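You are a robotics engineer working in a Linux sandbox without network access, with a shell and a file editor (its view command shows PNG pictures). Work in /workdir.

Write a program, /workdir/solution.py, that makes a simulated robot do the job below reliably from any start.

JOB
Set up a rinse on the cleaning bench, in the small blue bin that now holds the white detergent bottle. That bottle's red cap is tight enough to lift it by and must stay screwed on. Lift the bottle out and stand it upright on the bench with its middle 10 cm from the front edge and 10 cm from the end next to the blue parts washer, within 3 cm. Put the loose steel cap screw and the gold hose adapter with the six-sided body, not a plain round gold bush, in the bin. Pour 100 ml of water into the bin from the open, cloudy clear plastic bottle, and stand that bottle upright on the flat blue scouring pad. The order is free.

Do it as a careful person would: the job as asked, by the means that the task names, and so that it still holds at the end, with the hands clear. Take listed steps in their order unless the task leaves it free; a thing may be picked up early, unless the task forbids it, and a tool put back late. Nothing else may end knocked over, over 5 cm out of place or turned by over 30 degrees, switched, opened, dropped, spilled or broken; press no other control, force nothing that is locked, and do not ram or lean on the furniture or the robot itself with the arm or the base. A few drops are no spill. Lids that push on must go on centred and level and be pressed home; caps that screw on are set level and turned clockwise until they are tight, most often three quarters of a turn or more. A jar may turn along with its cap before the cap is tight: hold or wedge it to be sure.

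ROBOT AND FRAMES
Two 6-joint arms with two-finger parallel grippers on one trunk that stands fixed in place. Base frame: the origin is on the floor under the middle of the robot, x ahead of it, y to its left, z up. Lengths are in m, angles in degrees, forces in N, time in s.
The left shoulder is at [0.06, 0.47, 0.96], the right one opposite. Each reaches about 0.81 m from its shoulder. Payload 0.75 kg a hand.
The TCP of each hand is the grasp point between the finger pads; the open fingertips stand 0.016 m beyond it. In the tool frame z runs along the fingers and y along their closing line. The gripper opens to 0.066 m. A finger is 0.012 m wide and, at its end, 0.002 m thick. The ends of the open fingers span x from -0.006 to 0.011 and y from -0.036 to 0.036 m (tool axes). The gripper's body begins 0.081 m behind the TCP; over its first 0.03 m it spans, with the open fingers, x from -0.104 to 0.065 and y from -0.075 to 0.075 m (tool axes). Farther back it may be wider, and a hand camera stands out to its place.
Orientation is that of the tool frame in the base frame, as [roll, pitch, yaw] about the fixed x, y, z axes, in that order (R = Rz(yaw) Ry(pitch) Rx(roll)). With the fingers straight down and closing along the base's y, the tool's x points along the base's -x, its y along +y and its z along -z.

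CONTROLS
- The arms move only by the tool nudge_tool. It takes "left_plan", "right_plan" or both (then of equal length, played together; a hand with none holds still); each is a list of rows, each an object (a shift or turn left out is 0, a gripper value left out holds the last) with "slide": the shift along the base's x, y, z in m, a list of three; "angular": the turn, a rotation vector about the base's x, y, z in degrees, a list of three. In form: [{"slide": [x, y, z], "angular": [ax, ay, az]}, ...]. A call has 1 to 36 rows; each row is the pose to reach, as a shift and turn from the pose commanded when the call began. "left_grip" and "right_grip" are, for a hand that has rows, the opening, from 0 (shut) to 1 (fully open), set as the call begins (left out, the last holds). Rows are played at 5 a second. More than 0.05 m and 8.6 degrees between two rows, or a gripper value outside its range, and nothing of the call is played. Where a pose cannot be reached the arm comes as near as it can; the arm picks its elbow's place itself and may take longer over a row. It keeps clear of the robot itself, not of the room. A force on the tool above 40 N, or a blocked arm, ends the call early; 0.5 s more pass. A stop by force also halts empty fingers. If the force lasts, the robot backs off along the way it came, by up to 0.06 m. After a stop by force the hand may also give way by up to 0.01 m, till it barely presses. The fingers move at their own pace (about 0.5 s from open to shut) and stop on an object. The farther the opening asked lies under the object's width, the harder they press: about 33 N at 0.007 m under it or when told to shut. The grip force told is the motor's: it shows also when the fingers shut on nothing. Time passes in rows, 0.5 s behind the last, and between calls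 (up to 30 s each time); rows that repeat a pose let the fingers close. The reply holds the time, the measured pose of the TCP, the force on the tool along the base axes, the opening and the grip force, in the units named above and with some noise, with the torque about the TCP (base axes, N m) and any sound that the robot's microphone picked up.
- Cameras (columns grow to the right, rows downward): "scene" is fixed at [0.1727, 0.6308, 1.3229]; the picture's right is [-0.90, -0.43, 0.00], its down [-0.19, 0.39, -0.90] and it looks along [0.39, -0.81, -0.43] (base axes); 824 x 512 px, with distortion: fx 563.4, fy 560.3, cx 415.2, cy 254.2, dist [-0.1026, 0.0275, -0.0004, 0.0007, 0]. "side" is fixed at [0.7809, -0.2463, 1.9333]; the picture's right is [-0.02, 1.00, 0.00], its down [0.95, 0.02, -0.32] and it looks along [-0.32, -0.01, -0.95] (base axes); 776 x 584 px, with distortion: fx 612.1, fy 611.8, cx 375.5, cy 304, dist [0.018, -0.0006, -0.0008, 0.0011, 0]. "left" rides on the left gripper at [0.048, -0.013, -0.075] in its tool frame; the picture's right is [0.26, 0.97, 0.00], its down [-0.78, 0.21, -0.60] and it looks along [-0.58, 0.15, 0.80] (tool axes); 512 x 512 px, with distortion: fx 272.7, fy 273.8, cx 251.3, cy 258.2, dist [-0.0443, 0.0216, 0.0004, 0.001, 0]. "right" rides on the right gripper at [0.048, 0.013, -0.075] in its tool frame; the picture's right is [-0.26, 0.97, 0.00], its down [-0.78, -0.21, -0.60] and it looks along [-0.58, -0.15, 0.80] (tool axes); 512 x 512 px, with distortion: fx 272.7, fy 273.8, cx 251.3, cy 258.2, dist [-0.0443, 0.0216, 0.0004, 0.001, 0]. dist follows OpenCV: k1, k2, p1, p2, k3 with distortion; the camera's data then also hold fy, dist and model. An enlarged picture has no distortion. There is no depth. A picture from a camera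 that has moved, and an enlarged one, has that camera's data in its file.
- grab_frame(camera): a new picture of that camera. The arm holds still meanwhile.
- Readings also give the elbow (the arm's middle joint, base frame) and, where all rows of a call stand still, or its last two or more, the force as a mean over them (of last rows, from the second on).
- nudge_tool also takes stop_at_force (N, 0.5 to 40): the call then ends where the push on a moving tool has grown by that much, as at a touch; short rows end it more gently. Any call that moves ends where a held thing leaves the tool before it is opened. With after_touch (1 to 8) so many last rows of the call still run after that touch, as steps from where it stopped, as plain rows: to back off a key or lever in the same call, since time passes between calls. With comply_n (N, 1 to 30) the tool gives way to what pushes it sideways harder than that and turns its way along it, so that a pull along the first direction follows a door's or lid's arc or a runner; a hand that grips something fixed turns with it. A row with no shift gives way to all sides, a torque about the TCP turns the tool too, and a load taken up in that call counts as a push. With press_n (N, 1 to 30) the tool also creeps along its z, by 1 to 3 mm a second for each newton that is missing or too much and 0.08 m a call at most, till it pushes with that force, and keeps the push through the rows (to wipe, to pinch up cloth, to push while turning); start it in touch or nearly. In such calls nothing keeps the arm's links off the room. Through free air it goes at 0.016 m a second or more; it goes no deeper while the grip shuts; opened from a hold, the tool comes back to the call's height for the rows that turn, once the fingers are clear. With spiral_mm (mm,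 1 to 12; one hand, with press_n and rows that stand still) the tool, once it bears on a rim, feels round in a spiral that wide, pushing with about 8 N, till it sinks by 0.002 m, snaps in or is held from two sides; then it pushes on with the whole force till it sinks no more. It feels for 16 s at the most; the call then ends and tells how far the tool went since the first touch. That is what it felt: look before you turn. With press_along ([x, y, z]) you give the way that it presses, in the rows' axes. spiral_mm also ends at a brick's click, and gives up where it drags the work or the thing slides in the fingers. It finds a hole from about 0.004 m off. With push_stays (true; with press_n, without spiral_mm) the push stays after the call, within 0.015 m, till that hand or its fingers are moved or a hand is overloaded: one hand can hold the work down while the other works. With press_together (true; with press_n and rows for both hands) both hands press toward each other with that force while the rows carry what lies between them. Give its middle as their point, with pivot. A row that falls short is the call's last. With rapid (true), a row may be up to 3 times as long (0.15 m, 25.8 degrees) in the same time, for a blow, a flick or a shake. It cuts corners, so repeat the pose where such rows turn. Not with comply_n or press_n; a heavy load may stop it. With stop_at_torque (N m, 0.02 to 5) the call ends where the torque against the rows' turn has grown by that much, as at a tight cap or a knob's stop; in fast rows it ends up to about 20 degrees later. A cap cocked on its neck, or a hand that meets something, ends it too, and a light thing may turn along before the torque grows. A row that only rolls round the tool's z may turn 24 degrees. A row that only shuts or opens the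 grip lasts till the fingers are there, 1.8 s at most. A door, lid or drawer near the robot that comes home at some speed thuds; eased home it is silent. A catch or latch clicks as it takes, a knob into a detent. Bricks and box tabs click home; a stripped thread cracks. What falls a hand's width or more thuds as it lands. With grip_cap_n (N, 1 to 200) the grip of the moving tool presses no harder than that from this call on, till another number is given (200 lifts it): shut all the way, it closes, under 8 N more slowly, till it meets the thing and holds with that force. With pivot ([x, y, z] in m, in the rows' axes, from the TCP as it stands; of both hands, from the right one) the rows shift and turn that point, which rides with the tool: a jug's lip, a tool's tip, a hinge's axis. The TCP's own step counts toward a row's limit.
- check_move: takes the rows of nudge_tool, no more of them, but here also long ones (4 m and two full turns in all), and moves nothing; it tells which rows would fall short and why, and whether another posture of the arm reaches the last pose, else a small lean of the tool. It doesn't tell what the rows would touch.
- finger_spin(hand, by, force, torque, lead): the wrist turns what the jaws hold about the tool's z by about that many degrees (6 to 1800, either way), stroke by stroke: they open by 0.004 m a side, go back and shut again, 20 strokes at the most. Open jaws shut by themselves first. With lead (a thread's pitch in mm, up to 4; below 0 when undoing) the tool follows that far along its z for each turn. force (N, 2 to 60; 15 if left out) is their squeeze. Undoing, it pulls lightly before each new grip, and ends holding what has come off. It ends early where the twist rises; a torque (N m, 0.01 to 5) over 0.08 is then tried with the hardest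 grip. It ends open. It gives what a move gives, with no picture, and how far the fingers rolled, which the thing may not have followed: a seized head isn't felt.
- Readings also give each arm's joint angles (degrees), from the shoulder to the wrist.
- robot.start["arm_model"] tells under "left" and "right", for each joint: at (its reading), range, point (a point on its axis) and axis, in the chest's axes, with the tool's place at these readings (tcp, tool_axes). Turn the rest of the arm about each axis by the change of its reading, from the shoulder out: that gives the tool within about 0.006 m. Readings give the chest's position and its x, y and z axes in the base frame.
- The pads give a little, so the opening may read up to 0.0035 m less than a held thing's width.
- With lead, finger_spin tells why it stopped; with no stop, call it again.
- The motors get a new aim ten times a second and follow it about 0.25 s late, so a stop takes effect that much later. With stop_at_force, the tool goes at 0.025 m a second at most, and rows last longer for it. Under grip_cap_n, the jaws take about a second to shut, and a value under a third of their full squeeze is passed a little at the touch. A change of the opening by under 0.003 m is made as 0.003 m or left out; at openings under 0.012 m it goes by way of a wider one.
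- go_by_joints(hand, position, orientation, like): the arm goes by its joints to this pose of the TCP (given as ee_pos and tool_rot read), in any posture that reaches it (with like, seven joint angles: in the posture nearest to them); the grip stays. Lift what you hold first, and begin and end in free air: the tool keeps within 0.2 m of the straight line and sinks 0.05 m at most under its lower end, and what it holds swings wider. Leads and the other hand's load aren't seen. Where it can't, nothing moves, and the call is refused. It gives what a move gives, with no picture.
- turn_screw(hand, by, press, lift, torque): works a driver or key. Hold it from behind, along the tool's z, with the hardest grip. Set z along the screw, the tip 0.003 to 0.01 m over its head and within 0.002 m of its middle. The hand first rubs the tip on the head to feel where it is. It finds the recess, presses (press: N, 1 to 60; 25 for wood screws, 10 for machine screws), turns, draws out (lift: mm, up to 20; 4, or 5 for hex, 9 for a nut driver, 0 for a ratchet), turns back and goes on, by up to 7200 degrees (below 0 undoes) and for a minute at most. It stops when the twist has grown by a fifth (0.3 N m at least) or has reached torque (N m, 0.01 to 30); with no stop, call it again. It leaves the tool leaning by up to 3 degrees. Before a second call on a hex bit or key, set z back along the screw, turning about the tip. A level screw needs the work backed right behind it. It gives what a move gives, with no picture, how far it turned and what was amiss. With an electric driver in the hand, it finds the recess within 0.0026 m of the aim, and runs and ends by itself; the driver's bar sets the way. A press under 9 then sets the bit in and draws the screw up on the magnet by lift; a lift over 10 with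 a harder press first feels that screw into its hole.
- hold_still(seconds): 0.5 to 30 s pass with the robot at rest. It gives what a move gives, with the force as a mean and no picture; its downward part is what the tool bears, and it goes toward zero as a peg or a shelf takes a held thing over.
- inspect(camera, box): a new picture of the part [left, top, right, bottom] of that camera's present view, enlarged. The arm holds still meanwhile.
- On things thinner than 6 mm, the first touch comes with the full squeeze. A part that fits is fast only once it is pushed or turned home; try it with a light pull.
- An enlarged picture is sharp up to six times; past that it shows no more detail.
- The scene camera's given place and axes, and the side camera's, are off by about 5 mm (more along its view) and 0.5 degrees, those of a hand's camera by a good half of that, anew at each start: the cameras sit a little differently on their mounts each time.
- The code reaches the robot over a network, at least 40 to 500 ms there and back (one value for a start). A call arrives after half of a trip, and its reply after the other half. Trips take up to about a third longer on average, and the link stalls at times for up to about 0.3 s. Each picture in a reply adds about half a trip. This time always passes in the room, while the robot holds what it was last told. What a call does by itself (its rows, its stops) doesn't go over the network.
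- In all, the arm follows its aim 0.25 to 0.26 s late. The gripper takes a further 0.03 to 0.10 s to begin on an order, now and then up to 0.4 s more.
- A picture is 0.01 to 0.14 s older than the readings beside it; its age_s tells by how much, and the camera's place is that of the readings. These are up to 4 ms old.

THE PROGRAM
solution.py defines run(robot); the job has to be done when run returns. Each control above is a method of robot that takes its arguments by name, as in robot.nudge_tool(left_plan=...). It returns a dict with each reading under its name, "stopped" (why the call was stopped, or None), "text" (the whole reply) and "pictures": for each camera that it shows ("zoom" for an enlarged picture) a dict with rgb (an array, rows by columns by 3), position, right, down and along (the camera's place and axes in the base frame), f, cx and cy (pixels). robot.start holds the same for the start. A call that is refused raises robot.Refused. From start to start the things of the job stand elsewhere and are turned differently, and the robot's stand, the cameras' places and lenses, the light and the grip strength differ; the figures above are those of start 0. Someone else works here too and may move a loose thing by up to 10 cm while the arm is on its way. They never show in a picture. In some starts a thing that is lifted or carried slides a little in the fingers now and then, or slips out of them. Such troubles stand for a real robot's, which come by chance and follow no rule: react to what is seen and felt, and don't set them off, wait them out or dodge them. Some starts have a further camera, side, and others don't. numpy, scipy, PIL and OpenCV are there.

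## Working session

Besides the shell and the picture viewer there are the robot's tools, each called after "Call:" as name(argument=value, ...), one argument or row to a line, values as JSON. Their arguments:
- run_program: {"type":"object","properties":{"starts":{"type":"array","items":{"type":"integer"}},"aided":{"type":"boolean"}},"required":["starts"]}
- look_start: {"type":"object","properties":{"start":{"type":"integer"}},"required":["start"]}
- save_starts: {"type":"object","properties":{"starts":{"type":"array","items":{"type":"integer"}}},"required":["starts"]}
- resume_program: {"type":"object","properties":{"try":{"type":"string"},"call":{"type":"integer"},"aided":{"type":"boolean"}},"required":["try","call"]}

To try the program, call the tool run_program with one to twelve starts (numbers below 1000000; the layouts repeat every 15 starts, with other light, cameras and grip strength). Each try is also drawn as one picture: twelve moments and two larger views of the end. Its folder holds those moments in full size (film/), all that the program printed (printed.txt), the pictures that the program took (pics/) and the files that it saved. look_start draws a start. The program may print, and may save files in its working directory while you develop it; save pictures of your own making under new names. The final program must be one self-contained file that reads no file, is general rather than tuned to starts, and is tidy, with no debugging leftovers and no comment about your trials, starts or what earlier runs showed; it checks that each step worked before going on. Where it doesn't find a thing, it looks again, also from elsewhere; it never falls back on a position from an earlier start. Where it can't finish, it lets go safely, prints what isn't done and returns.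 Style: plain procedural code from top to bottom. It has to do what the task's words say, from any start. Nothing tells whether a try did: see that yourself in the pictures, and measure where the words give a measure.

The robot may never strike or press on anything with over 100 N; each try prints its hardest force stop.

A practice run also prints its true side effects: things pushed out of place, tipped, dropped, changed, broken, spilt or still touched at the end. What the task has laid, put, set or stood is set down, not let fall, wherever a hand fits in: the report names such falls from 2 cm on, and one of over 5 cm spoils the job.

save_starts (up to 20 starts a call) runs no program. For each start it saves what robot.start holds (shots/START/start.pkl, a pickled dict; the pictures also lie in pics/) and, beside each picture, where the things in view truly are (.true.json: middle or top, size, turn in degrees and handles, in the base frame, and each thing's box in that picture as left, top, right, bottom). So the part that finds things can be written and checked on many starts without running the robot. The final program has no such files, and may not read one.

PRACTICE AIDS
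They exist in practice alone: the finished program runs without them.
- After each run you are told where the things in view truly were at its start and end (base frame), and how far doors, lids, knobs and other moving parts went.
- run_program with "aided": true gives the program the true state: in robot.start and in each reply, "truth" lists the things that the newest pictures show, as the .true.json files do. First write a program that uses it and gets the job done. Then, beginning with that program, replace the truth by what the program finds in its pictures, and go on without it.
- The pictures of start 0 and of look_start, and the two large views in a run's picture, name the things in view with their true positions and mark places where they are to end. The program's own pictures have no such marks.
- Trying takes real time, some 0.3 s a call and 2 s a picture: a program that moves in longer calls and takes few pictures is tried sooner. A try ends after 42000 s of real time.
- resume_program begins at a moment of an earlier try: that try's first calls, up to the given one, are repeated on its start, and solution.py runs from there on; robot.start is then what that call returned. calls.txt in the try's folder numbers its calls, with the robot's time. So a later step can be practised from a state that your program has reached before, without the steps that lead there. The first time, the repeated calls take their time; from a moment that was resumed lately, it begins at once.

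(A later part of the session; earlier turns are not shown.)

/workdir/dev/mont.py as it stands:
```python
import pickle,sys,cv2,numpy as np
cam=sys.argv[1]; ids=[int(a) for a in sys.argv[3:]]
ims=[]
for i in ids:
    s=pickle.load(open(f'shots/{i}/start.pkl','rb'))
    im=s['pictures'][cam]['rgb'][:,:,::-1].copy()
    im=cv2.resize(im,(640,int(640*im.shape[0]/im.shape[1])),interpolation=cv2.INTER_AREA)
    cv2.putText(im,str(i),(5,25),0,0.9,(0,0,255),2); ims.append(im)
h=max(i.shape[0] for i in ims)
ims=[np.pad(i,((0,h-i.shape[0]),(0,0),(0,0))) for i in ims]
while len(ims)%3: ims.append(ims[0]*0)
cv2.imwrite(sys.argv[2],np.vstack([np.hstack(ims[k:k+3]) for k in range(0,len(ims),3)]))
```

View /workdir/dev/m1.png

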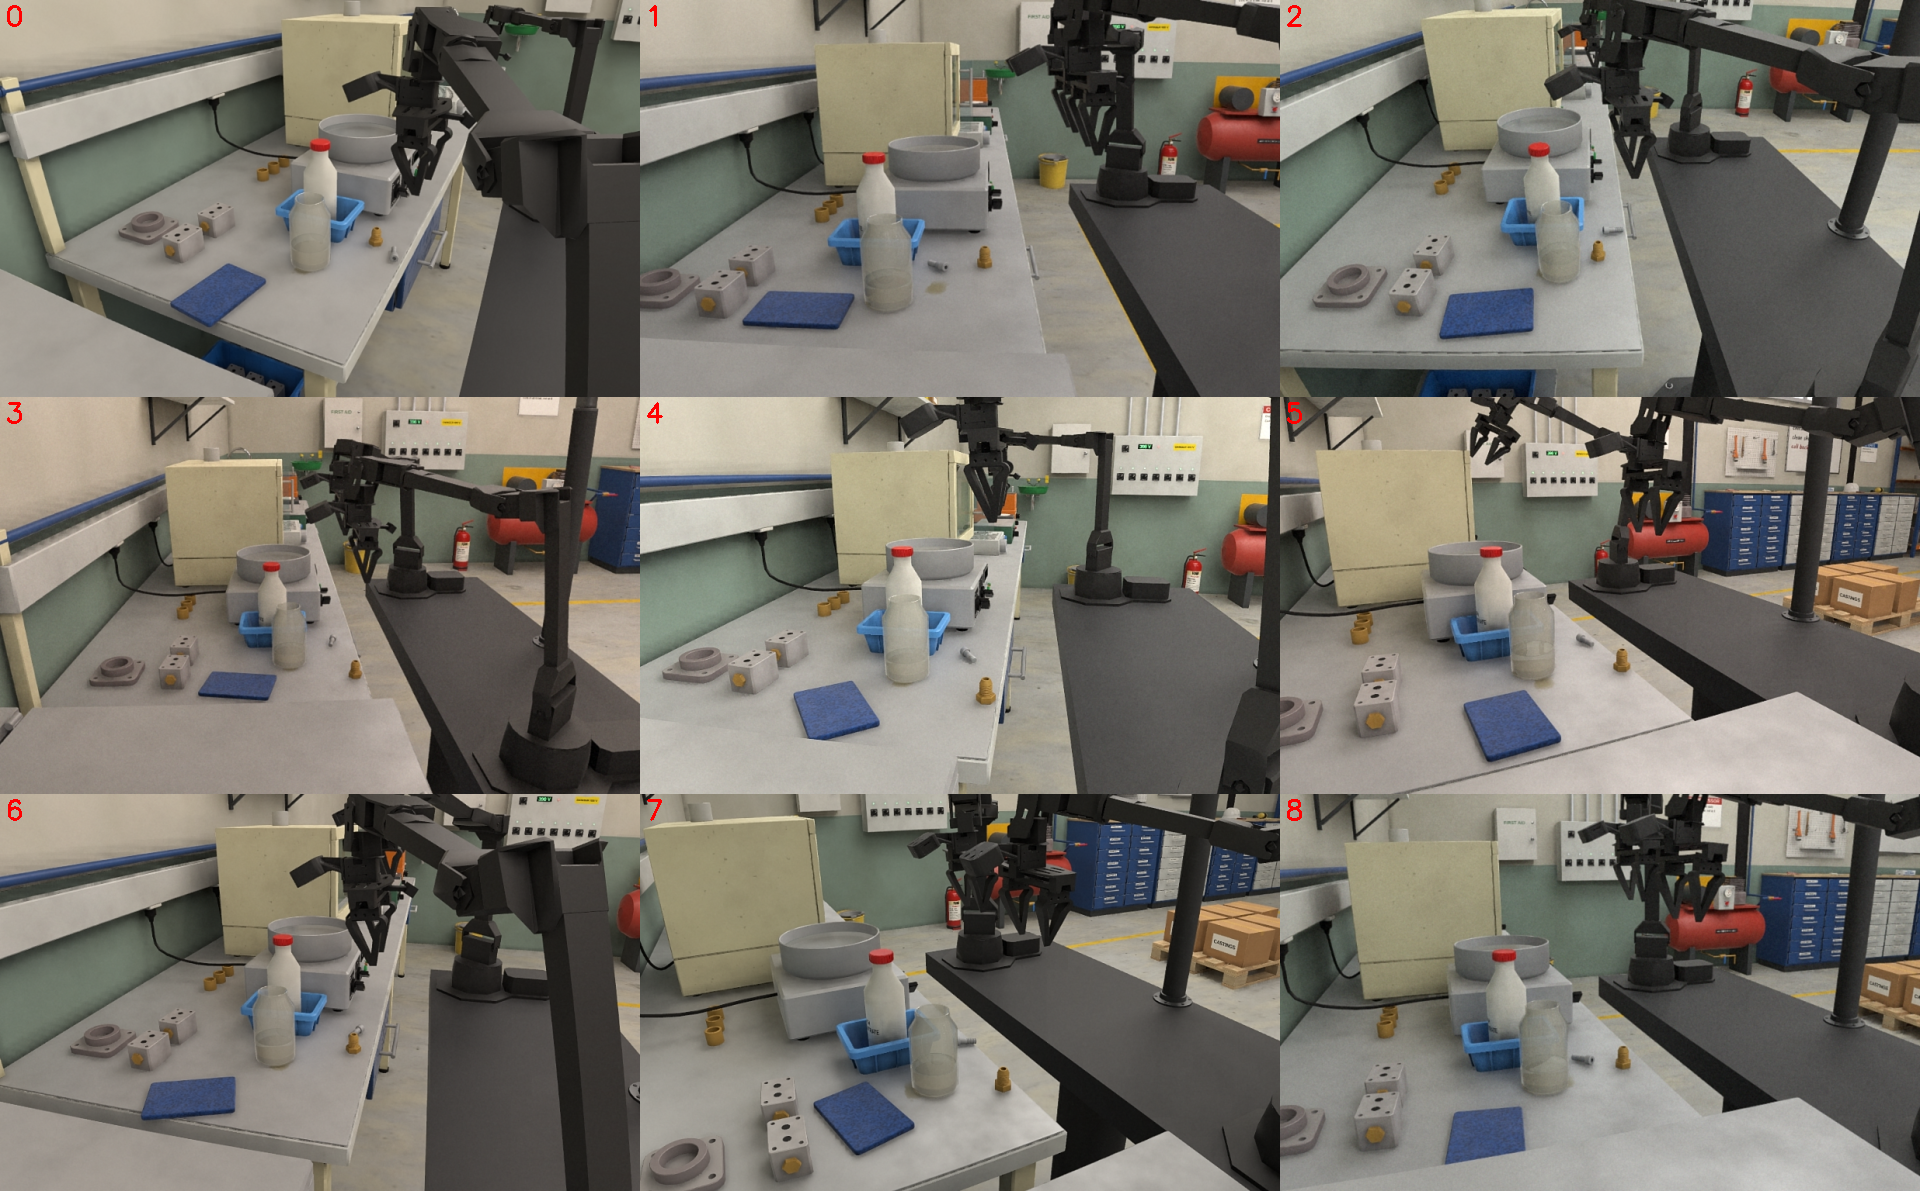

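View /workdir/dev/m2.png

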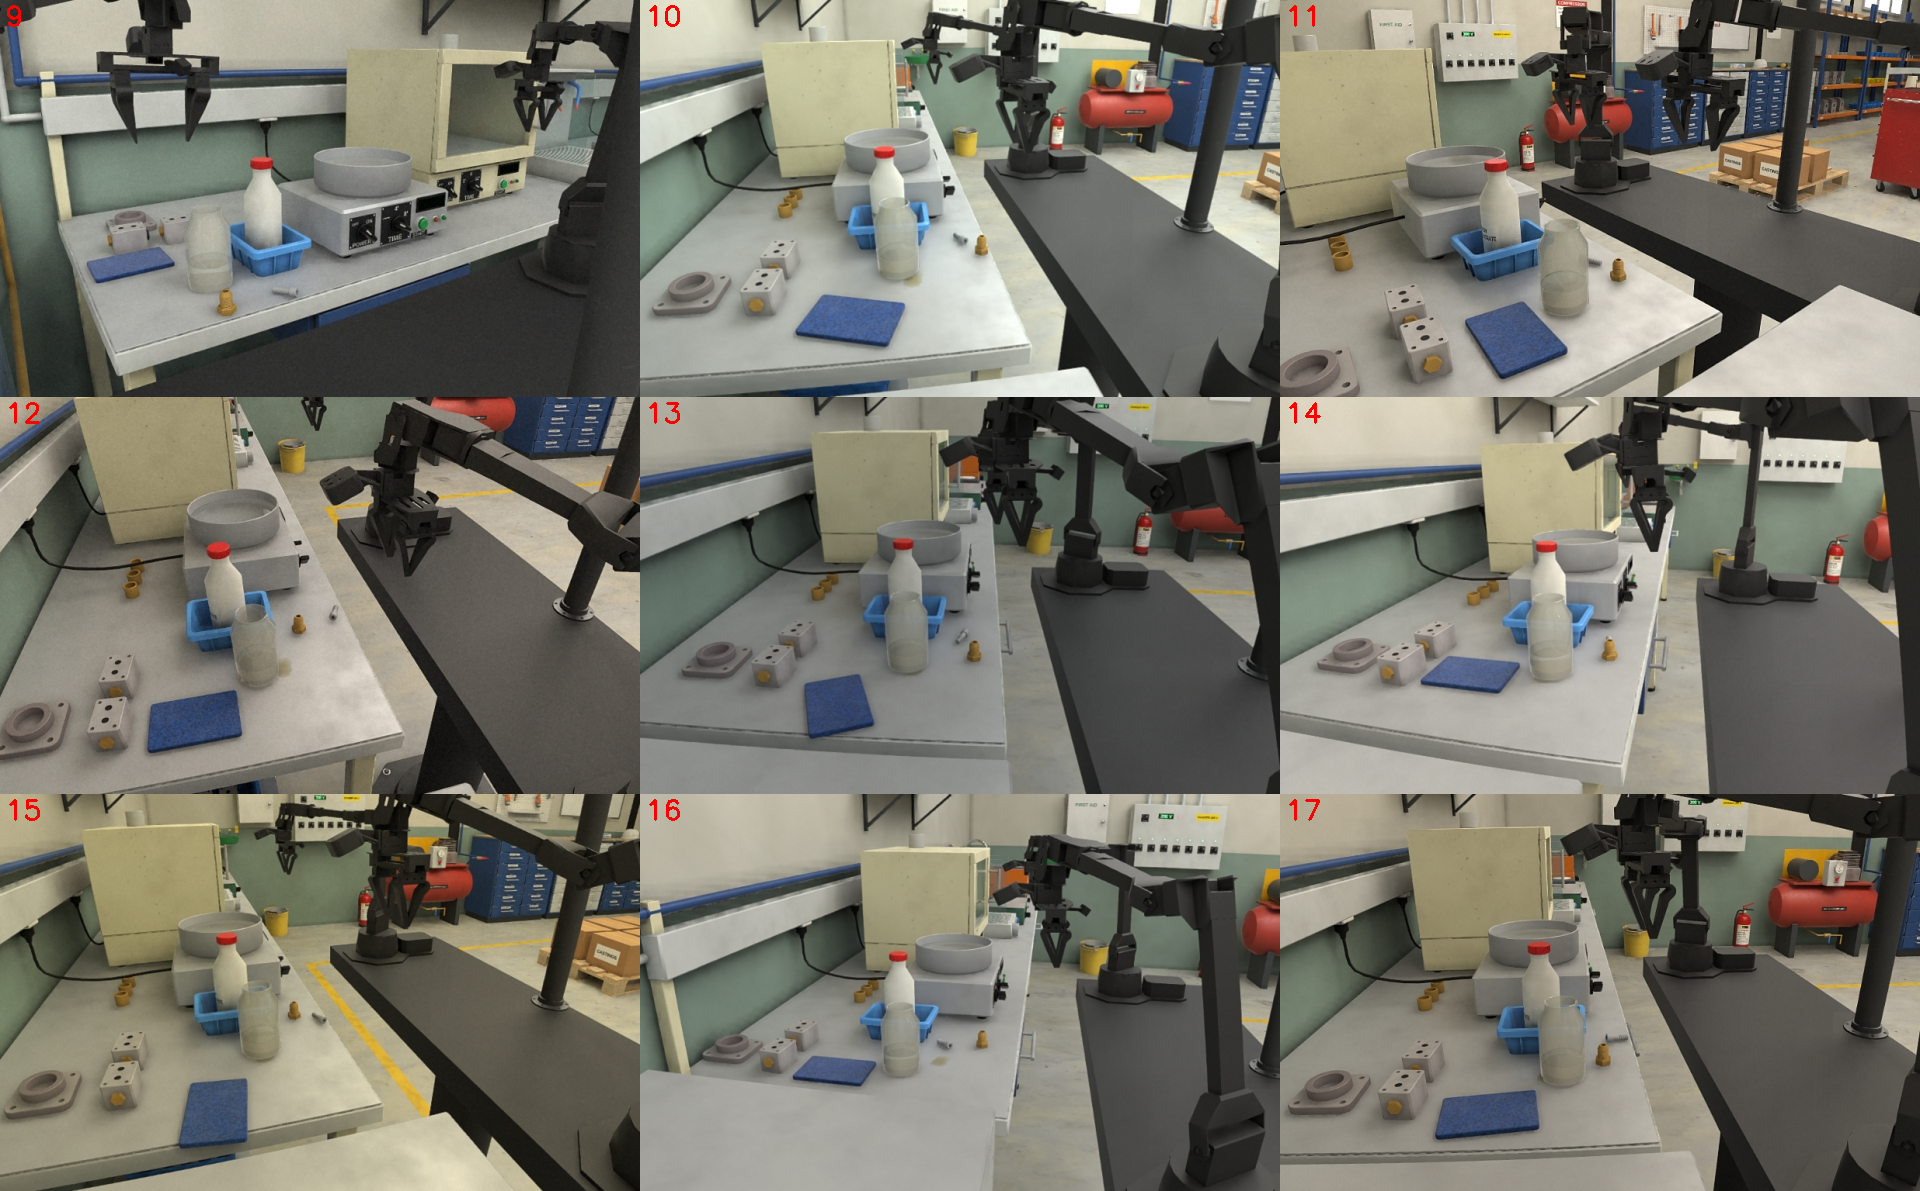

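```bash
cd /workdir; python3 dev/mont.py side dev/m1.png 0 1 2 3 4 5 6 7 8 9 10 11; cat > dev/crop.py <<'E'
import pickle,json,cv2,numpy as np
ims=[]
for i in range(20):
    s=pickle.load(open(f'shots/{i}/start.pkl','rb'))
    T={t['name']:t for t in json.load(open(f'shots/{i}/pics/000_scene.true.json'))['things']}
    b=T['catch bottle']['box']; cx=(b[0]+b[2])//2; cy=(b[1]+b[3])//2; h=int((b[3]-b[1])*0.6)
    im=s['pictures']['scene']['rgb'][cy-h:cy+h,cx-int(h*.7):cx+int(h*.7),::-1]
    im=cv2.resize(im,(280,400),interpolation=cv2.INTER_CUBIC); cv2.putText(im,str(i),(5,25),0,0.9,(0,0,255),2); ims.append(im)
ims.append(ims[0]*0)
cv2.imwrite('dev/m2.png',np.vstack([np.hstack(ims[k:k+7]) for k in range(0,21,7)]))
E
python3 dev/crop.py; python3 -c "
import pickle
for i in range(20):
    s=pickle.load(open(f'shots/{i}/start.pkl','rb'));p=s['pictures']['side'];print(i,p['position'],p['along'],p['f'],p['rgb'].shape, s['pictures']['left']['f'],s['pictures']['scene']['f'])"
```

```text
0 [ 0.7809 -0.2463  1.9333] [-0.3158 -0.0073 -0.9488] 612.1 (584, 776, 3) 272.7 563.4
1 [0.5572 0.2982 1.7705] [-0.1459 -0.3019 -0.9421] 803.4 (584, 776, 3) 272.7 626.9
2 [ 0.3283 -0.2747  1.9772] [ 0.0217  0.3582 -0.9334] 803.4 (584, 776, 3) 272.7 520.2
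3 [ 0.5002 -0.0129  1.7776] [-0.1794  0.0687 -0.9814] 656.7 (584, 776, 3) 272.7 634.5
4 [ 0.6917 -0.4118  1.9173] [-0.3824  0.2417 -0.8918] 612.9 (584, 776, 3) 272.7 569.1
5 [ 0.5985 -0.0764  1.8797] [-0.1639 -0.1166 -0.9796] 641.4 (584, 776, 3) 272.7 548.0
6 [ 0.5344 -0.1271  1.769 ] [-0.1616  0.1796 -0.9704] 606.5 (584, 776, 3) 272.7 575.2
7 [ 0.3464 -0.1642  1.7569] [ 0.0014  0.2683 -0.9633] 803.4 (584, 776, 3) 272.7 605.4
8 [0.4679 0.2756 1.7575] [-0.0432 -0.282  -0.9584] 762.6 (584, 776, 3) 272.7 618.7
9 [ 0.6844 -0.1433  1.9245] [-0.2909 -0.0204 -0.9565] 651.3 (584, 776, 3) 272.7 634.5
10 [ 0.5465 -0.1908  1.9785] [-0.1429  0.2437 -0.9593] 803.4 (584, 776, 3) 272.7 517.0
11 [ 0.2837 -0.1565  2.1181] [ 0.0742  0.1488 -0.9861] 803.4 (584, 776, 3) 272.7 560.9
12 [ 0.6226 -0.5127  1.896 ] [-0.342   0.3378 -0.8769] 608.7 (584, 776, 3) 272.7 550.0
13 [ 0.5378 -0.0603  1.7692] [-0.1282  0.0638 -0.9897] 803.4 (584, 776, 3) 272.7 559.6
14 [ 0.494  -0.2031  1.9116] [-0.1217 -0.0025 -0.9926] 661.4 (584, 776, 3) 272.7 536.4
15 [ 0.6866 -0.5416  1.9233] [-0.3294  0.2909 -0.8982] 610.2 (584, 776, 3) 272.7 514.2
16 [ 0.8412 -0.4041  1.894 ] [-0.414   0.1874 -0.8908] 563.1 (584, 776, 3) 272.7 634.5
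17 [0.2989 0.0029 1.7763] [ 0.0611  0.1408 -0.9882] 762.5 (584, 776, 3) 272.7 595.0
18 [ 0.3486 -0.1548  1.9584] [ 0.0105  0.1786 -0.9839] 803.4 (584, 776, 3) 272.7 634.5
19 [ 0.7141 -0.1718  1.9367] [-0.3178 -0.0247 -0.9478] 605.2 (584, 776, 3) 272.7 634.5
```

View /workdir/dev/m1.png

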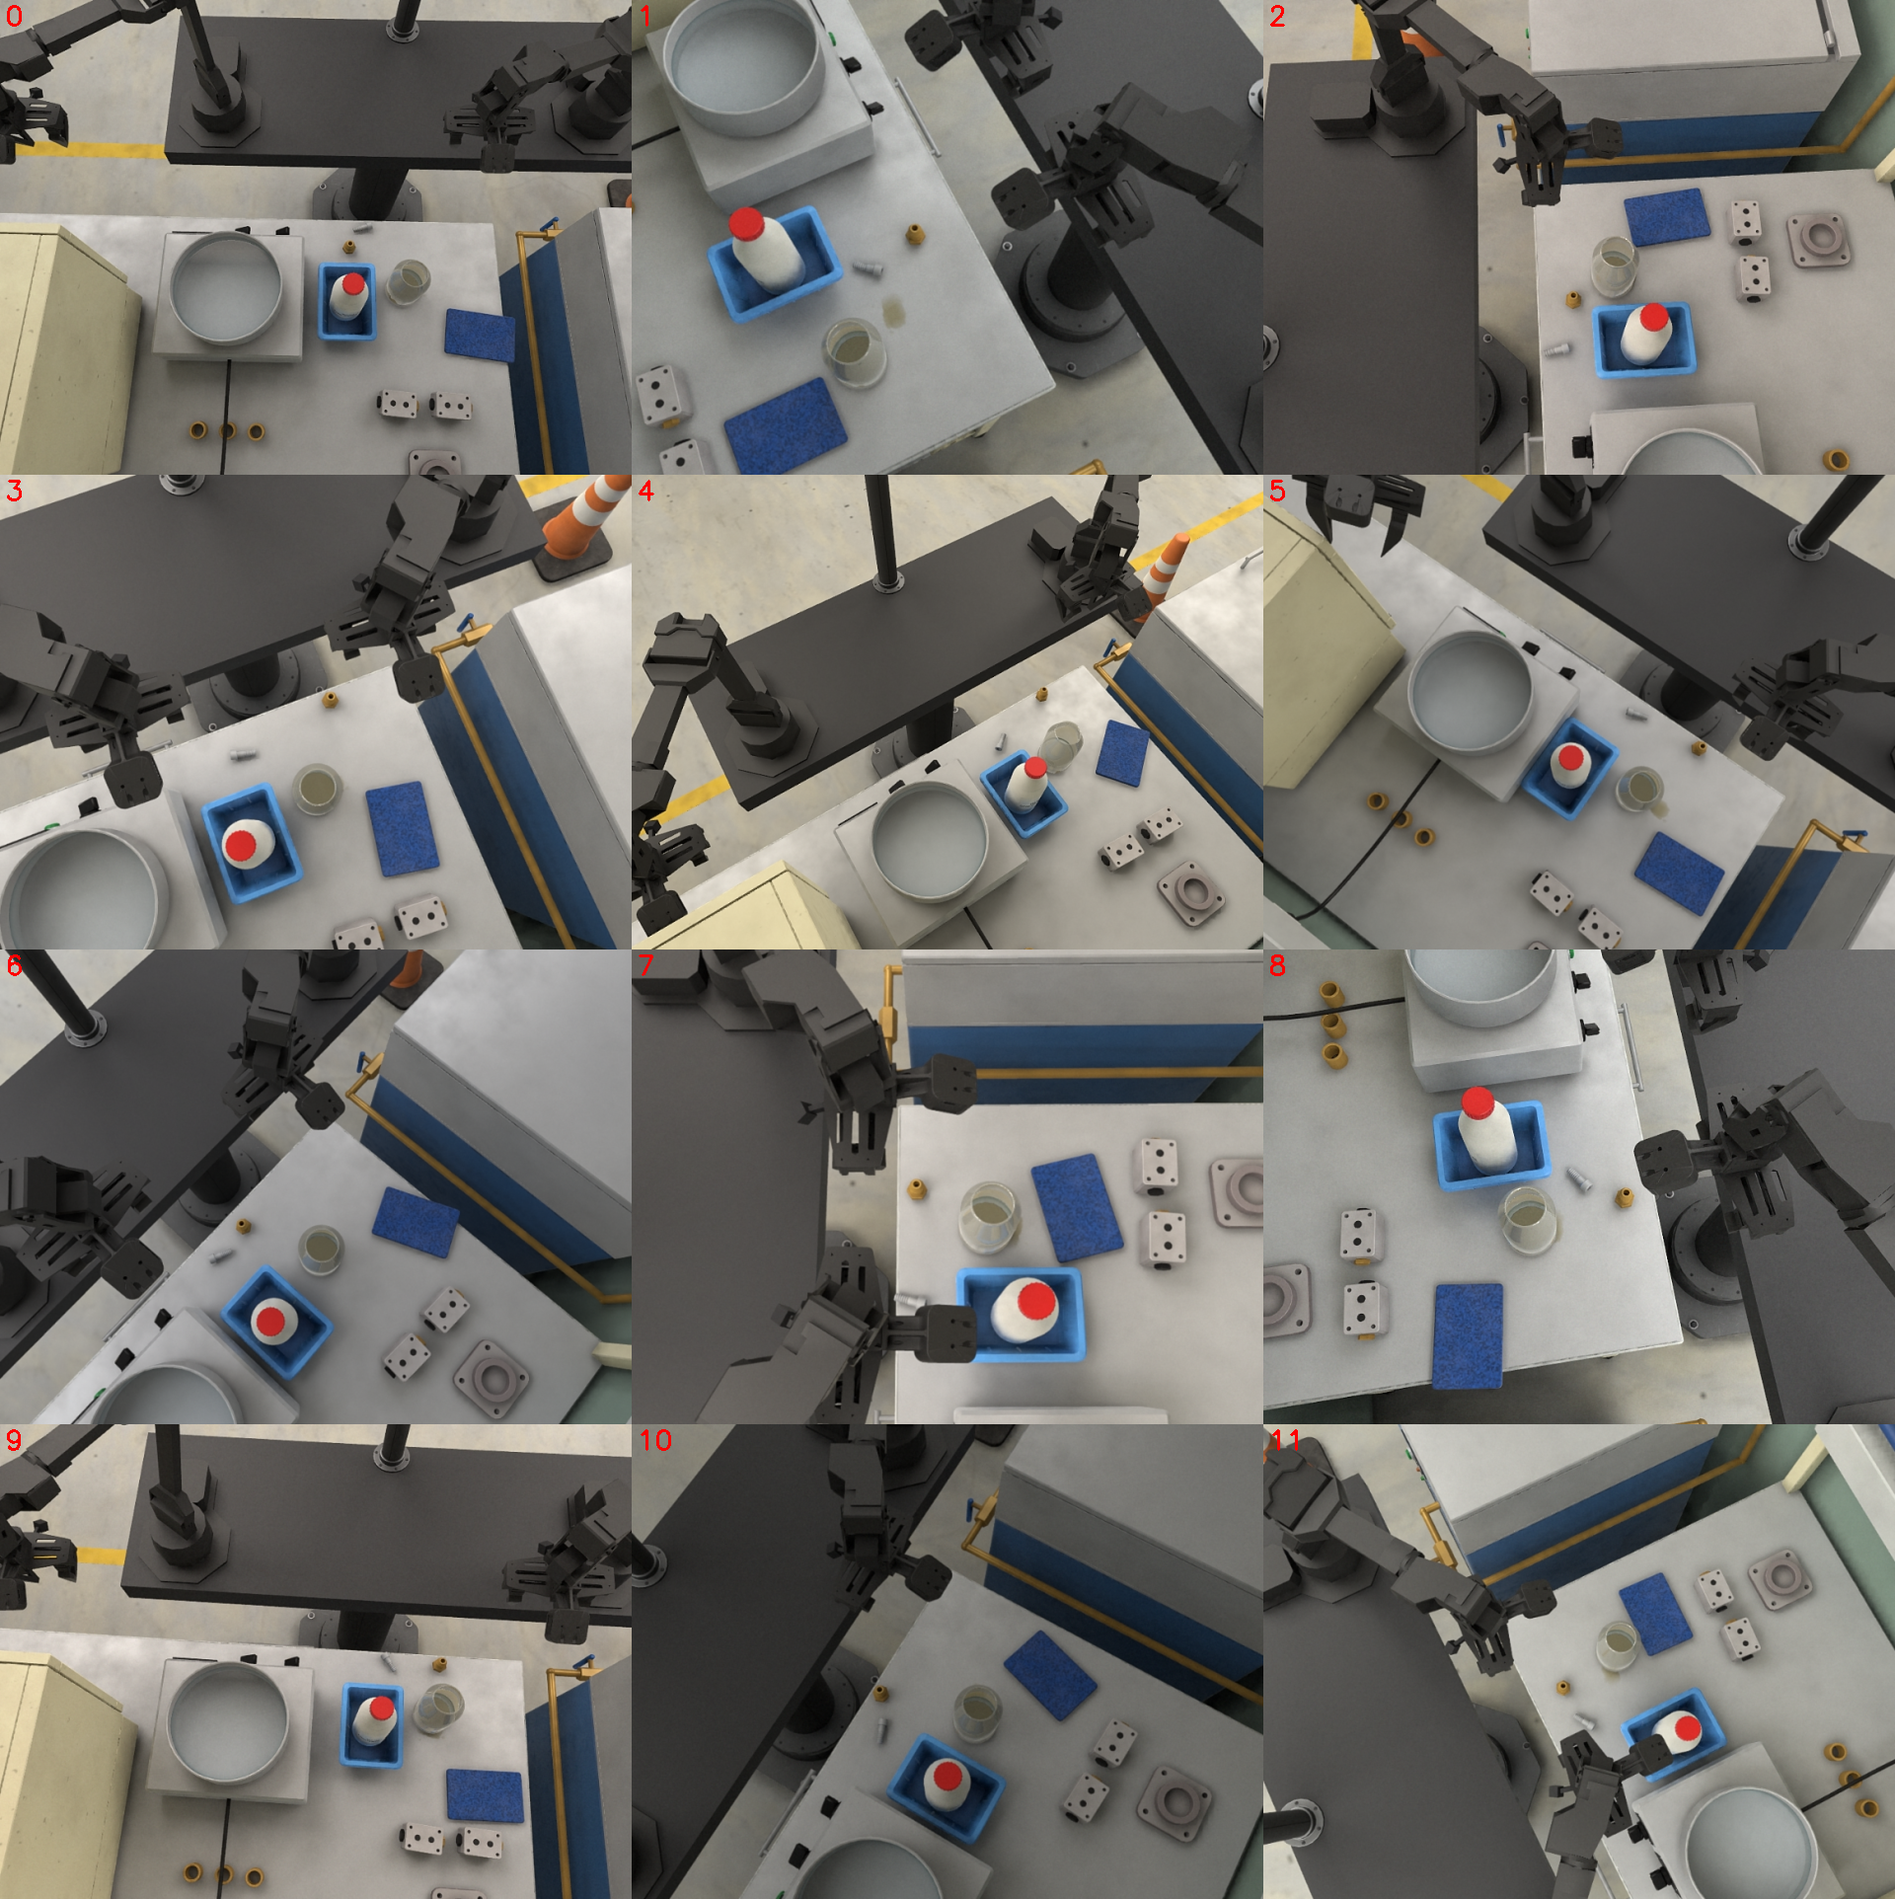

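View /workdir/dev/m2.png

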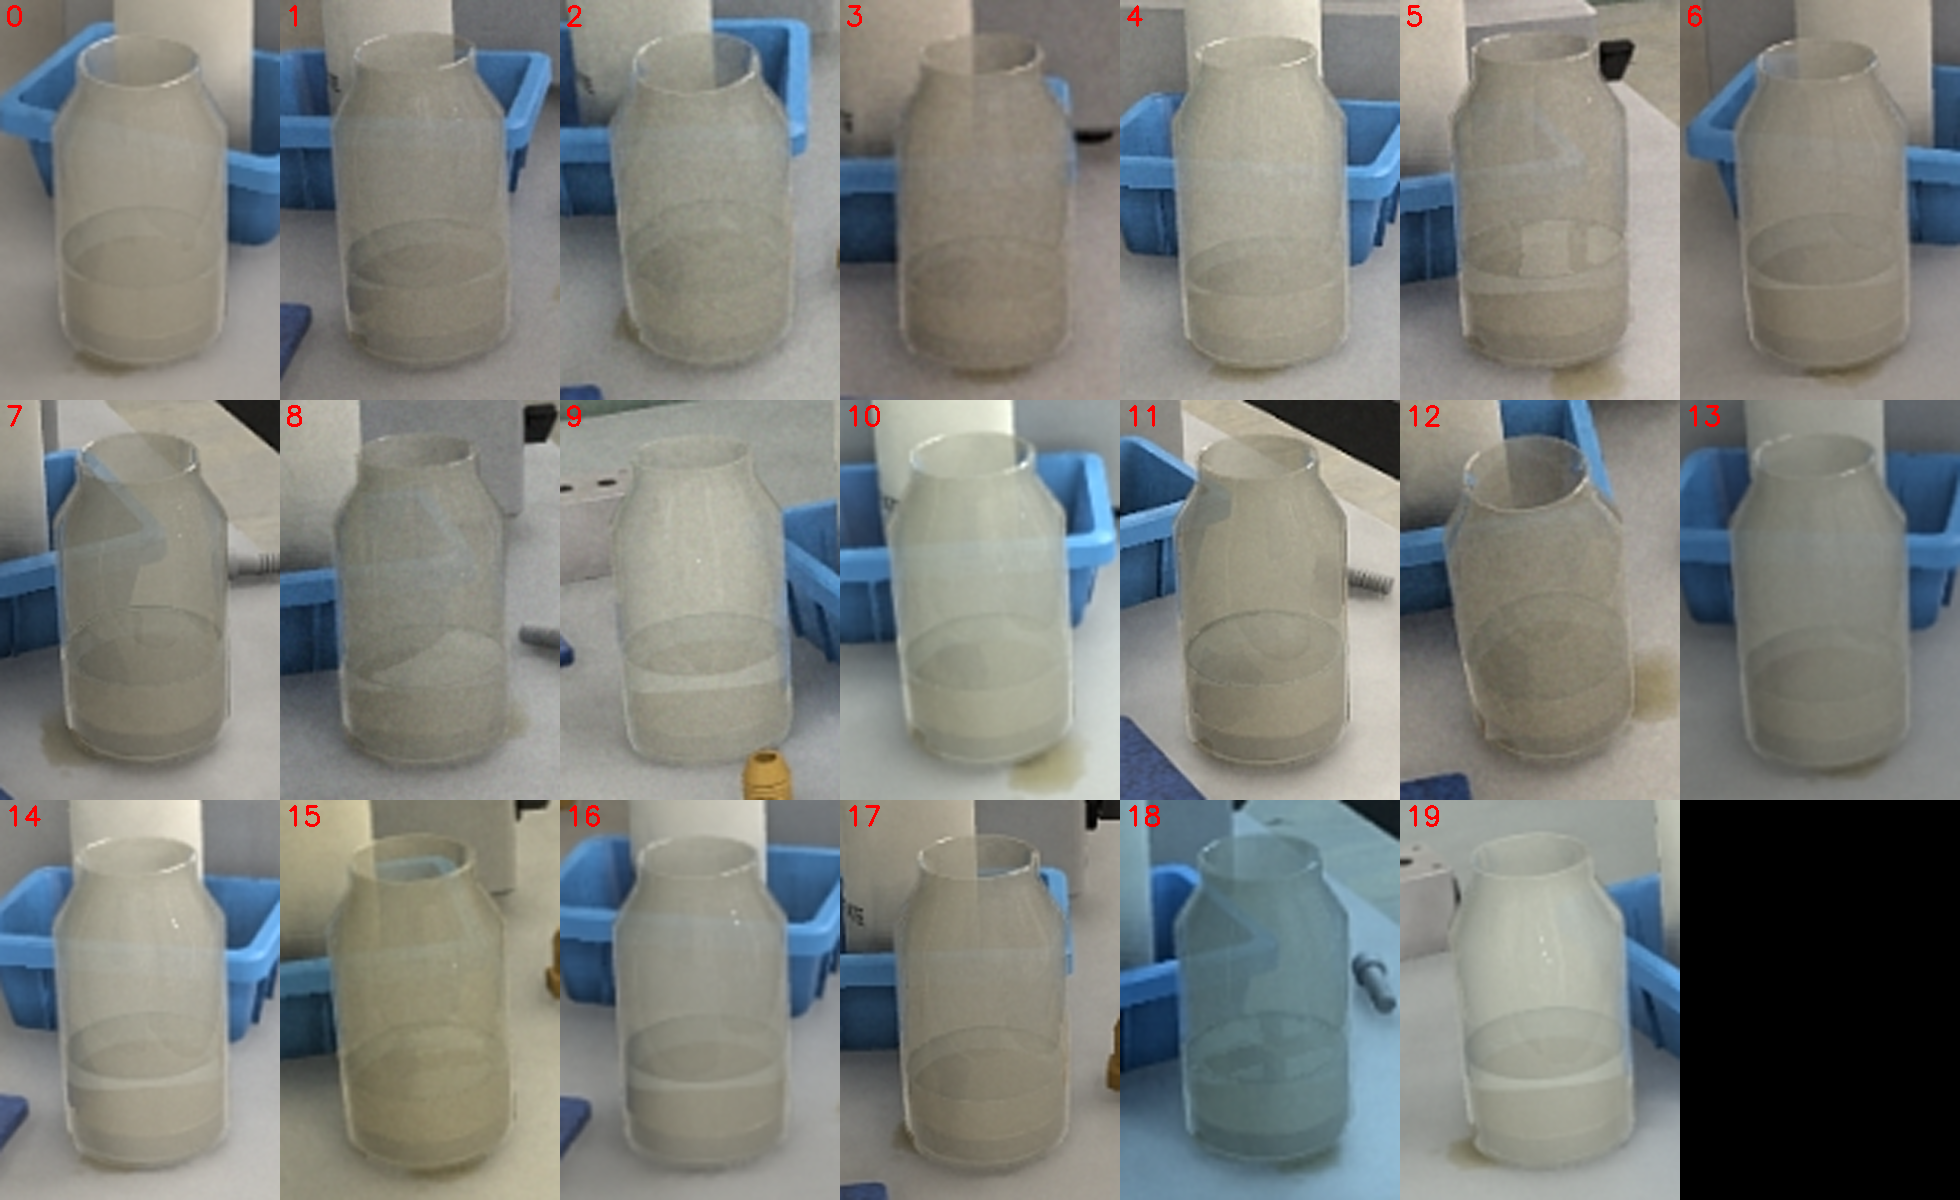

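```bash
cd /workdir; cat > solution.py <<'E'
import numpy as np, pickle, os, sys
from scipy.spatial.transform import Rotation as Rot
def proj(p,X):
    d=np.asarray(X)-p['position']; x=d@p['right']/(d@p['along']); y=d@p['down']/(d@p['along'])
    k=p.get('dist',[0]*5); r=x*x+y*y; s=1+k[0]*r+k[1]*r*r
    return np.array([p['cx']+p['f']*x*s,p['cy']+p.get('fy',p['f'])*y*s])
def run(robot):
    print(os.getcwd(), os.listdir('.'), [a for a in dir(robot) if not a.startswith('_')])
    s=robot.start
    print(s.keys()); print(s['truth'])
    T={t['name']:t for t in s['truth']} if isinstance(s['truth'],list) else None
    if T is None:
        tr=s['truth']; T={}
        for v in tr.values():
            if isinstance(v,list):
                for t in v: T[t['name']]=t
            elif isinstance(v,dict):
                for t in v['things']: T[t['name']]=t
    c=proj(s['pictures']['scene'],T['catch bottle']['centre'])
    r=robot.inspect(camera='scene',box=[int(c[0]-65),int(c[1]-65),int(c[0]+65),int(c[1]+65)])
    print(r['text']); print({k:(v if k!='rgb' else v.shape) for k,v in r['pictures']['zoom'].items()}); print(r.keys())
    r=robot.grab_frame(camera='left'); print(r['text'])
    r=robot.nudge_tool(left_plan=[{'slide':[0,0,0.02*k]} for k in range(1,4)]); print(r['text']); print(r.keys(), r['pictures'].keys())
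    r=robot.hold_still(seconds=1); print(r['text'])
    r=robot.nudge_tool(left_plan=[{'slide':[0,0,-0.005]}]); print(r['text'])
    r=robot.check_move(left_plan=[{'slide':[0.6,0,0]}]); print(r)
    r=robot.nudge_tool(left_plan=[{'slide':[0,0,0]}]*3,left_grip=0); print(r['text'])
    r=robot.grab_frame(camera='left')
    r=robot.inspect(camera='left',box=[150,150,350,350]);print({k:(v if k!='rgb' else v.shape) for k,v in r['pictures']['zoom'].items()})
    r=robot.inspect(camera='left',box=[0,0,512,512]);print({k:(v if k!='rgb' else v.shape) for k,v in r['pictures']['zoom'].items()})
    r=robot.inspect(camera='scene',box=[200,150,600,450]);print({k:(v if k!='rgb' else v.shape) for k,v in r['pictures']['zoom'].items()})
    pickle.dump({k:v for k,v in r.items()},open('x.pkl','wb'))
E
```

```text
(no output)
```

Call:
run_program(
  starts=[0],
  aided=true,
)

```text
start 0: the program ran to its end; ended at 6 s after 11 calls; force stops 0; side effects: none; picture: runs/002_start0/film.png
truly, at the start (base frame, m): detergent bottle middle [0.55, -0.156, 0.918], turned 90.0 degrees; cleaning bench top top [0.51, 0.0, 0.82], turned -90.0 degrees; hose adapter middle [0.413, -0.146, 0.839], turned 33.0 degrees; parts bin middle [0.55, -0.156, 0.85], turned 90.0 degrees; kit screw middle [0.363, -0.114, 0.829], turned -73.0 degrees; catch bottle middle [0.51, -0.026, 0.891], turned 90.0 degrees; scouring pad middle [0.61, 0.141, 0.825], turned 83.0 degrees; drying oven door middle [0.53, -0.823, 1.09], turned to 0.0 degrees (shut 0.0, open 105.0); drying oven time dial middle [0.527, -0.77, 0.882], turned to -0.0 degrees (shut 0.0, open 120.0); drying oven power switch middle [0.527, -0.67, 0.882], turned to -0.0 degrees (shut 0.0, open 90.0); drying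 oven start button middle [0.53, -0.905, 0.868], slid to -0.0 (shut 0.0, open 0.004); detergent bottle cap middle [0.55, -0.156, 1.021], turned 90.0 degrees; ultrasonic bath start button middle [0.41, -0.46, 0.868], slid to -0.0 (shut 0.0, open 0.004); ultrasonic bath time dial middle [0.407, -0.39, 0.88], turned to -0.0 degrees (shut 0.0, open 120.0); ultrasonic bath power switch middle [0.407, -0.3, 0.88], turned to -0.0 degrees (shut 0.0, open 90.0)
truly, at the end (base frame, m): detergent bottle middle [0.55, -0.156, 0.918], turned 90.0 degrees; cleaning bench top top [0.51, 0.0, 0.82], turned -90.0 degrees; hose adapter middle [0.413, -0.146, 0.839], turned 33.0 degrees; parts bin middle [0.55, -0.156, 0.85], turned 90.0 degrees; kit screw middle [0.363, -0.114, 0.829], turned -73.0 degrees; catch bottle middle [0.51, -0.026, 0.891], turned 90.0 degrees; scouring pad middle [0.61, 0.141, 0.825], turned 83.0 degrees; drying oven door middle [0.53, -0.823, 1.09], turned to 0.0 degrees (shut 0.0, open 105.0); drying oven time dial middle [0.527, -0.77, 0.882], turned to -0.0 degrees (shut 0.0, open 120.0); drying oven power switch middle [0.527, -0.67, 0.882], turned to -0.0 degrees (shut 0.0, open 90.0); drying oven start button middle [0.53, -0.905, 0.868], slid to -0.0 (shut 0.0, open 0.004); detergent bottle cap middle [0.55, -0.156, 1.021], turned 90.0 degrees; ultrasonic bath start button middle [0.41, -0.46, 0.868], slid to -0.0 (shut 0.0, open 0.004); ultrasonic bath time dial middle [0.407, -0.39, 0.88], turned to -0.0 degrees (shut 0.0, open 120.0)
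truly, parts that move: drying oven door turns from 0 (shut) to 105 (open) degrees: 0 at the start, 0 to 0 on the way, 0 at the end; drying oven time dial turns from 0 (shut) to 120 (open) degrees: -0 at the start, -0 to -0 on the way, -0 at the end; drying oven power switch turns from 0 (shut) to 90 (open) degrees: -0 at the start, -0 to -0 on the way, -0 at the end; drying oven start button slides from 0 (shut) to 4 (open) mm: -0 at the start, -0 to -0 on the way, -0 at the end; ultrasonic bath start button slides from 0 (shut) to 4 (open) mm: -0 at the start, -0 to -0 on the way, -0 at the end; ultrasonic bath time dial turns from 0 (shut) to 120 (open) degrees: -0 at the start, -0 to -0 on the way, -0 at the end; ultrasonic bath power switch turns from 0 (shut) to 90 (open) degrees: -0 at the start, -0 to -0 on the way, -0 at the end
], 'handles': [[0.518, -0.67, 0.882]], 'moves': 'turns', 'axis': [1.0, 0.0, 0.0], 'pivot': [0.54, -0.67, 0.882], 'now': -0.0, 'shut_open': [0.0, 90.0]}, {'name': 'drying oven start button', 'centre': [0.53, -0.905, 0.868], 'handles': [[0.524, -0.905, 0.868]], 'moves': 'slides', 'axis': [1.0, 0.0, 0.0], 'now': -0.0, 'shut_open': [0.0, 0.004]}, {'name': 'detergent bottle cap', 'centre': [0.55, -0.156, 1.021], 'size': [0.041, 0.041, 0.016], 'yaw': 90.0, 'tilt': 0, 'foot_top_z': [1.013, 1.029]}, {'name': 'ultrasonic bath start button', 'centre': [0.41, -0.46, 0.868], 'handles': [[0.404, -0.46, 0.868]], 'moves': 'slides', 'axis': [1.0, 0.0, 0.0], 'now': -0.0, 'shut_open': [0.0, 0.004]}, {'name': 'ultrasonic bath time dial', 'centre': [0.407, -0.39, 0.88], 'handles': [[0.398, -0.39, 0.88]], 'moves': 'turns', 'axis': [1.0, 0.0, 0.0], 'pivot': [0.42, -0.39, 0.88], 'now': -0.0, 'shut_open': [0.0, 120.0]}], 'pictures': {}}
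clock: 5.5
left_ee_pos: [0.2843, 0.0614, 1.1336]
left_tool_rot: [178.7, -0.9, 179.8]
left_ft_force: [4.3, -9.0, 2.9]
left_mean force: [2.1, -4.82, -1.52]
left_moment: [0.04, -0.05, 0.03]
left_width: 0.0
left_finger_force: 25.3
left_joint angles: [61.1, 33.7, 0.0, 24.8, 0.2, 123.1, 61.0]
left_elbow: [0.1639, 0.2811, 1.177]
right_ee_pos: [0.2924, -0.7482, 1.0741]
right_tool_rot: [178.2, -1.5, 180.0]
right_ft_force: [0.3, 0.3, 0.0]
right_mean force: [0.01, 0.75, 0.17]
right_moment: [0.07, 0.17, -0.01]
right_width: 0.066
right_finger_force: 0.1
right_joint angles: [-50.1, 2.2, 0.0, 84.6, 0.0, 95.5, -50.1]
right_elbow: [0.1059, -0.5251, 1.2571]
left joints allow a turn about the tool's z of: [230.0, -110.0]
chest position: [0.0, 0.0, 0.9601]
chest axes: [[1.0, 0.0, 0.0], [0.0, 1.0, 0.0], [0.0, 0.0, 1.0]]
{'position': array([0.2372, 0.0477, 1.209 ]), 'right': array([-0.2515,  0.9675,  0.0261]), 'down': array([0.7858, 0.1885, 0.5892]), 'along': array([ 0.5651,  0.1687, -0.8076]), 'f': 690.2, 'cx': 259.6, 'cy': 277.1, 'age_s': 0.031, 'rgb': (512, 512, 3)}
{'position': array([0.2372, 0.0477, 1.209 ]), 'right': array([-0.2516,  0.9675,  0.0261]), 'down': array([0.7858, 0.1885, 0.5892]), 'along': array([ 0.5651,  0.1687, -0.8076]), 'f': 266.6, 'cx': 251.9, 'cy': 258.4, 'age_s': 0.041, 'rgb': (512, 512, 3)}
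{'position': array([0.1727, 0.6308, 1.3229]), 'right': array([-0.9037, -0.4281,  0.    ]), 'down': array([-0.1857,  0.3921, -0.901 ]), 'along': array([ 0.3857, -0.8143, -0.4338]), 'f': 930.9, 'cx': 438.7, 'cy': 176.2, 'age_s': 0.084, 'rgb': (511, 824, 3)}
```

```bash
cd /workdir; ls runs/002_start0 runs/002_start0/pics; cat runs/002_start0/calls.txt | cut -c1-200; cut -c1-420 runs/002_start0/printed.txt | grep -v "^right_\|^chest" | head -90
```

```text
runs/002_start0:
calls.txt
film
film.png
pics
printed.txt
solution.py
x.pkl

runs/002_start0/pics:
000_left.json
000_left.png
000_right.json
000_right.png
000_scene.json
000_scene.png
000_side.json
000_side.png
001_zoom.json
001_zoom.png
002_left.json
002_left.png
009_left.json
009_left.png
010_zoom.json
010_zoom.png
011_zoom.json
011_zoom.png
012_zoom.json
012_zoom.png
1 0.1 s inspect
2 0.2 s grab_frame
3 1.4 s nudge_tool
4 3.0 s hold_still
5 3.9 s nudge_tool
6 4.0 s check_move
7 5.5 s nudge_tool
8 5.6 s grab_frame
9 5.7 s inspect
10 5.8 s inspect
11 5.9 s inspect
/workdir/runs/002_start0 ['.link', 'solution.py', 'printed.txt', 'pics'] ['Refused', 'start']
dict_keys(['stopped', 'text', 'clock', 'left_ee_pos', 'left_tool_rot', 'left_ft_force', 'left_moment', 'left_width', 'left_finger_force', 'left_joint angles', 'left_elbow', 'right_ee_pos', 'right_tool_rot', 'right_ft_force', 'right_moment', 'right_width', 'right_finger_force', 'right_joint angles', 'right_elbow', 'chest position', 'chest axes', 'truth', 'pictures', 'arm_model'])
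[{'name': 'detergent bottle', 'centre': [0.55, -0.156, 0.918], 'size': [0.072, 0.07, 0.19], 'yaw': 90.0, 'tilt': 0, 'foot_top_z': [0.823, 1.013]}, {'name': 'cleaning bench top', 'top': [0.51, 0.0, 0.82], 'size': [0.3, 0.28], 'yaw': -90.0}, {'name': 'hose adapter', 'centre': [0.413, -0.146, 0.839], 'size': [0.031, 0.027, 0.038], 'yaw': 33.0, 'tilt': 0, 'foot_top_z': [0.82, 0.858]}, {'name': 'parts bin', 'centre': [0.5
3.88 times; it has an f, cx and cy of its own
{'position': array([0.1727, 0.6308, 1.3229]), 'right': array([-0.9037, -0.4281,  0.    ]), 'down': array([-0.1857,  0.3921, -0.901 ]), 'along': array([ 0.3857, -0.8143, -0.4338]), 'f': 2188.6, 'cx': 475.6, 'cy': 79.0, 'age_s': 0.119, 'rgb': (511, 824, 3)}
dict_keys(['stopped', 'text', '3.88 times; it has an f, cx and cy of its own', 'truth', 'pictures'])
taken
clock: 1.4
left_ee_pos: [0.2846, 0.0617, 1.1489]
left_tool_rot: [-178.7, 0.7, 179.8]
left_ft_force: [-12.2, 22.7, -26.3]
left_moment: [-3.09, -1.79, 0.06]
left_width: 0.066
left_finger_force: 0.1
left_joint angles: [61.2, 32.9, 0.0, 22.8, 0.1, 122.8, 61.0]
left_elbow: [0.1629, 0.284, 1.1803]
left joints allow a turn about the tool's z of: [230.0, -110.0]
dict_keys(['stopped', 'text', 'clock', 'left_ee_pos', 'left_tool_rot', 'left_ft_force', 'left_moment', 'left_width', 'left_finger_force', 'left_joint angles', 'left_elbow', 'right_ee_pos', 'right_tool_rot', 'right_ft_force', 'right_moment', 'right_width', 'right_finger_force', 'right_joint angles', 'right_elbow', "left joints allow a turn about the tool's z of", 'chest position', 'chest axes', 'truth', 'pictures']) d
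clock: 3.0
left_ee_pos: [0.2857, 0.06, 1.1509]
left_tool_rot: [-178.0, 1.1, 179.9]
left_ft_force: [-13.3, 22.2, -25.0]
left_mean force: [-12.94, 23.52, -26.6]
left_moment: [-3.51, -2.01, 0.03]
left_width: 0.066
left_finger_force: 0.1
left_joint angles: [61.2, 33.3, 0.0, 21.7, 0.1, 122.8, 61.0]
left_elbow: [0.1631, 0.2821, 1.1779]
clock: 3.9
left_ee_pos: [0.2856, 0.0602, 1.1299]
left_tool_rot: [178.4, -0.9, 179.9]
left_ft_force: [9.0, -18.5, 8.9]
left_moment: [0.15, -0.01, 0.01]
left_width: 0.066
left_finger_force: 0.1
left_joint angles: [61.2, 33.8, 0.0, 25.5, 0.1, 122.6, 61.0]
left_elbow: [0.1641, 0.2801, 1.176]
left joints allow a turn about the tool's z of: [230.0, -110.0]
{'stopped': None, 'text': 'left hand would fall short: row 1 (row 1: joint 5 at its end (1 is at the shoulder); short by 0.588 m and 0.0 degrees; no clear posture reaches the last pose from here)', 'left hand would fall short': 'row 1 (row 1: joint 5 at its end (1 is at the shoulder); short by 0.588 m and 0.0 degrees; no clear posture reaches the last pose from here)', 'truth': [{'name': 'detergent bottle', 'centre':
clock: 5.5
left_ee_pos: [0.2843, 0.0614, 1.1336]
left_tool_rot: [178.7, -0.9, 179.8]
left_ft_force: [4.3, -9.0, 2.9]
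left_mean force: [2.1, -4.82, -1.52]
left_moment: [0.04, -0.05, 0.03]
left_width: 0.0
left_finger_force: 25.3
left_joint angles: [61.1, 33.7, 0.0, 24.8, 0.2, 123.1, 61.0]
left_elbow: [0.1639, 0.2811, 1.177]
left joints allow a turn about the tool's z of: [230.0, -110.0]
{'position': array([0.2372, 0.0477, 1.209 ]), 'right': array([-0.2515,  0.9675,  0.0261]), 'down': array([0.7858, 0.1885, 0.5892]), 'along': array([ 0.5651,  0.1687, -0.8076]), 'f': 690.2, 'cx': 259.6, 'cy': 277.1, 'age_s': 0.031, 'rgb': (512, 512, 3)}
{'position': array([0.2372, 0.0477, 1.209 ]), 'right': array([-0.2516,  0.9675,  0.0261]), 'down': array([0.7858, 0.1885, 0.5892]), 'along': array([ 0.5651,  0.1687, -0.8076]), 'f': 266.6, 'cx': 251.9, 'cy': 258.4, 'age_s': 0.041, 'rgb': (512, 512, 3)}
{'position': array([0.1727, 0.6308, 1.3229]), 'right': array([-0.9037, -0.4281,  0.    ]), 'down': array([-0.1857,  0.3921, -0.901 ]), 'along': array([ 0.3857, -0.8143, -0.4338]), 'f': 930.9, 'cx': 438.7, 'cy': 176.2, 'age_s': 0.084, 'rgb': (511, 824, 3)}
```

```bash
cd /workdir; python3 -c "
import cv2,numpy as np
p='runs/002_start0/pics/'
a=cv2.imread(p+'001_zoom.png');b=cv2.imread(p+'009_left.png');c=cv2.imread(p+'010_zoom.png')
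a=np.pad(a,((0,1),(0,0),(0,0)))
cv2.imwrite('dev/m1.png',np.hstack([a,b,c]))"
```

```text
(no output)
```

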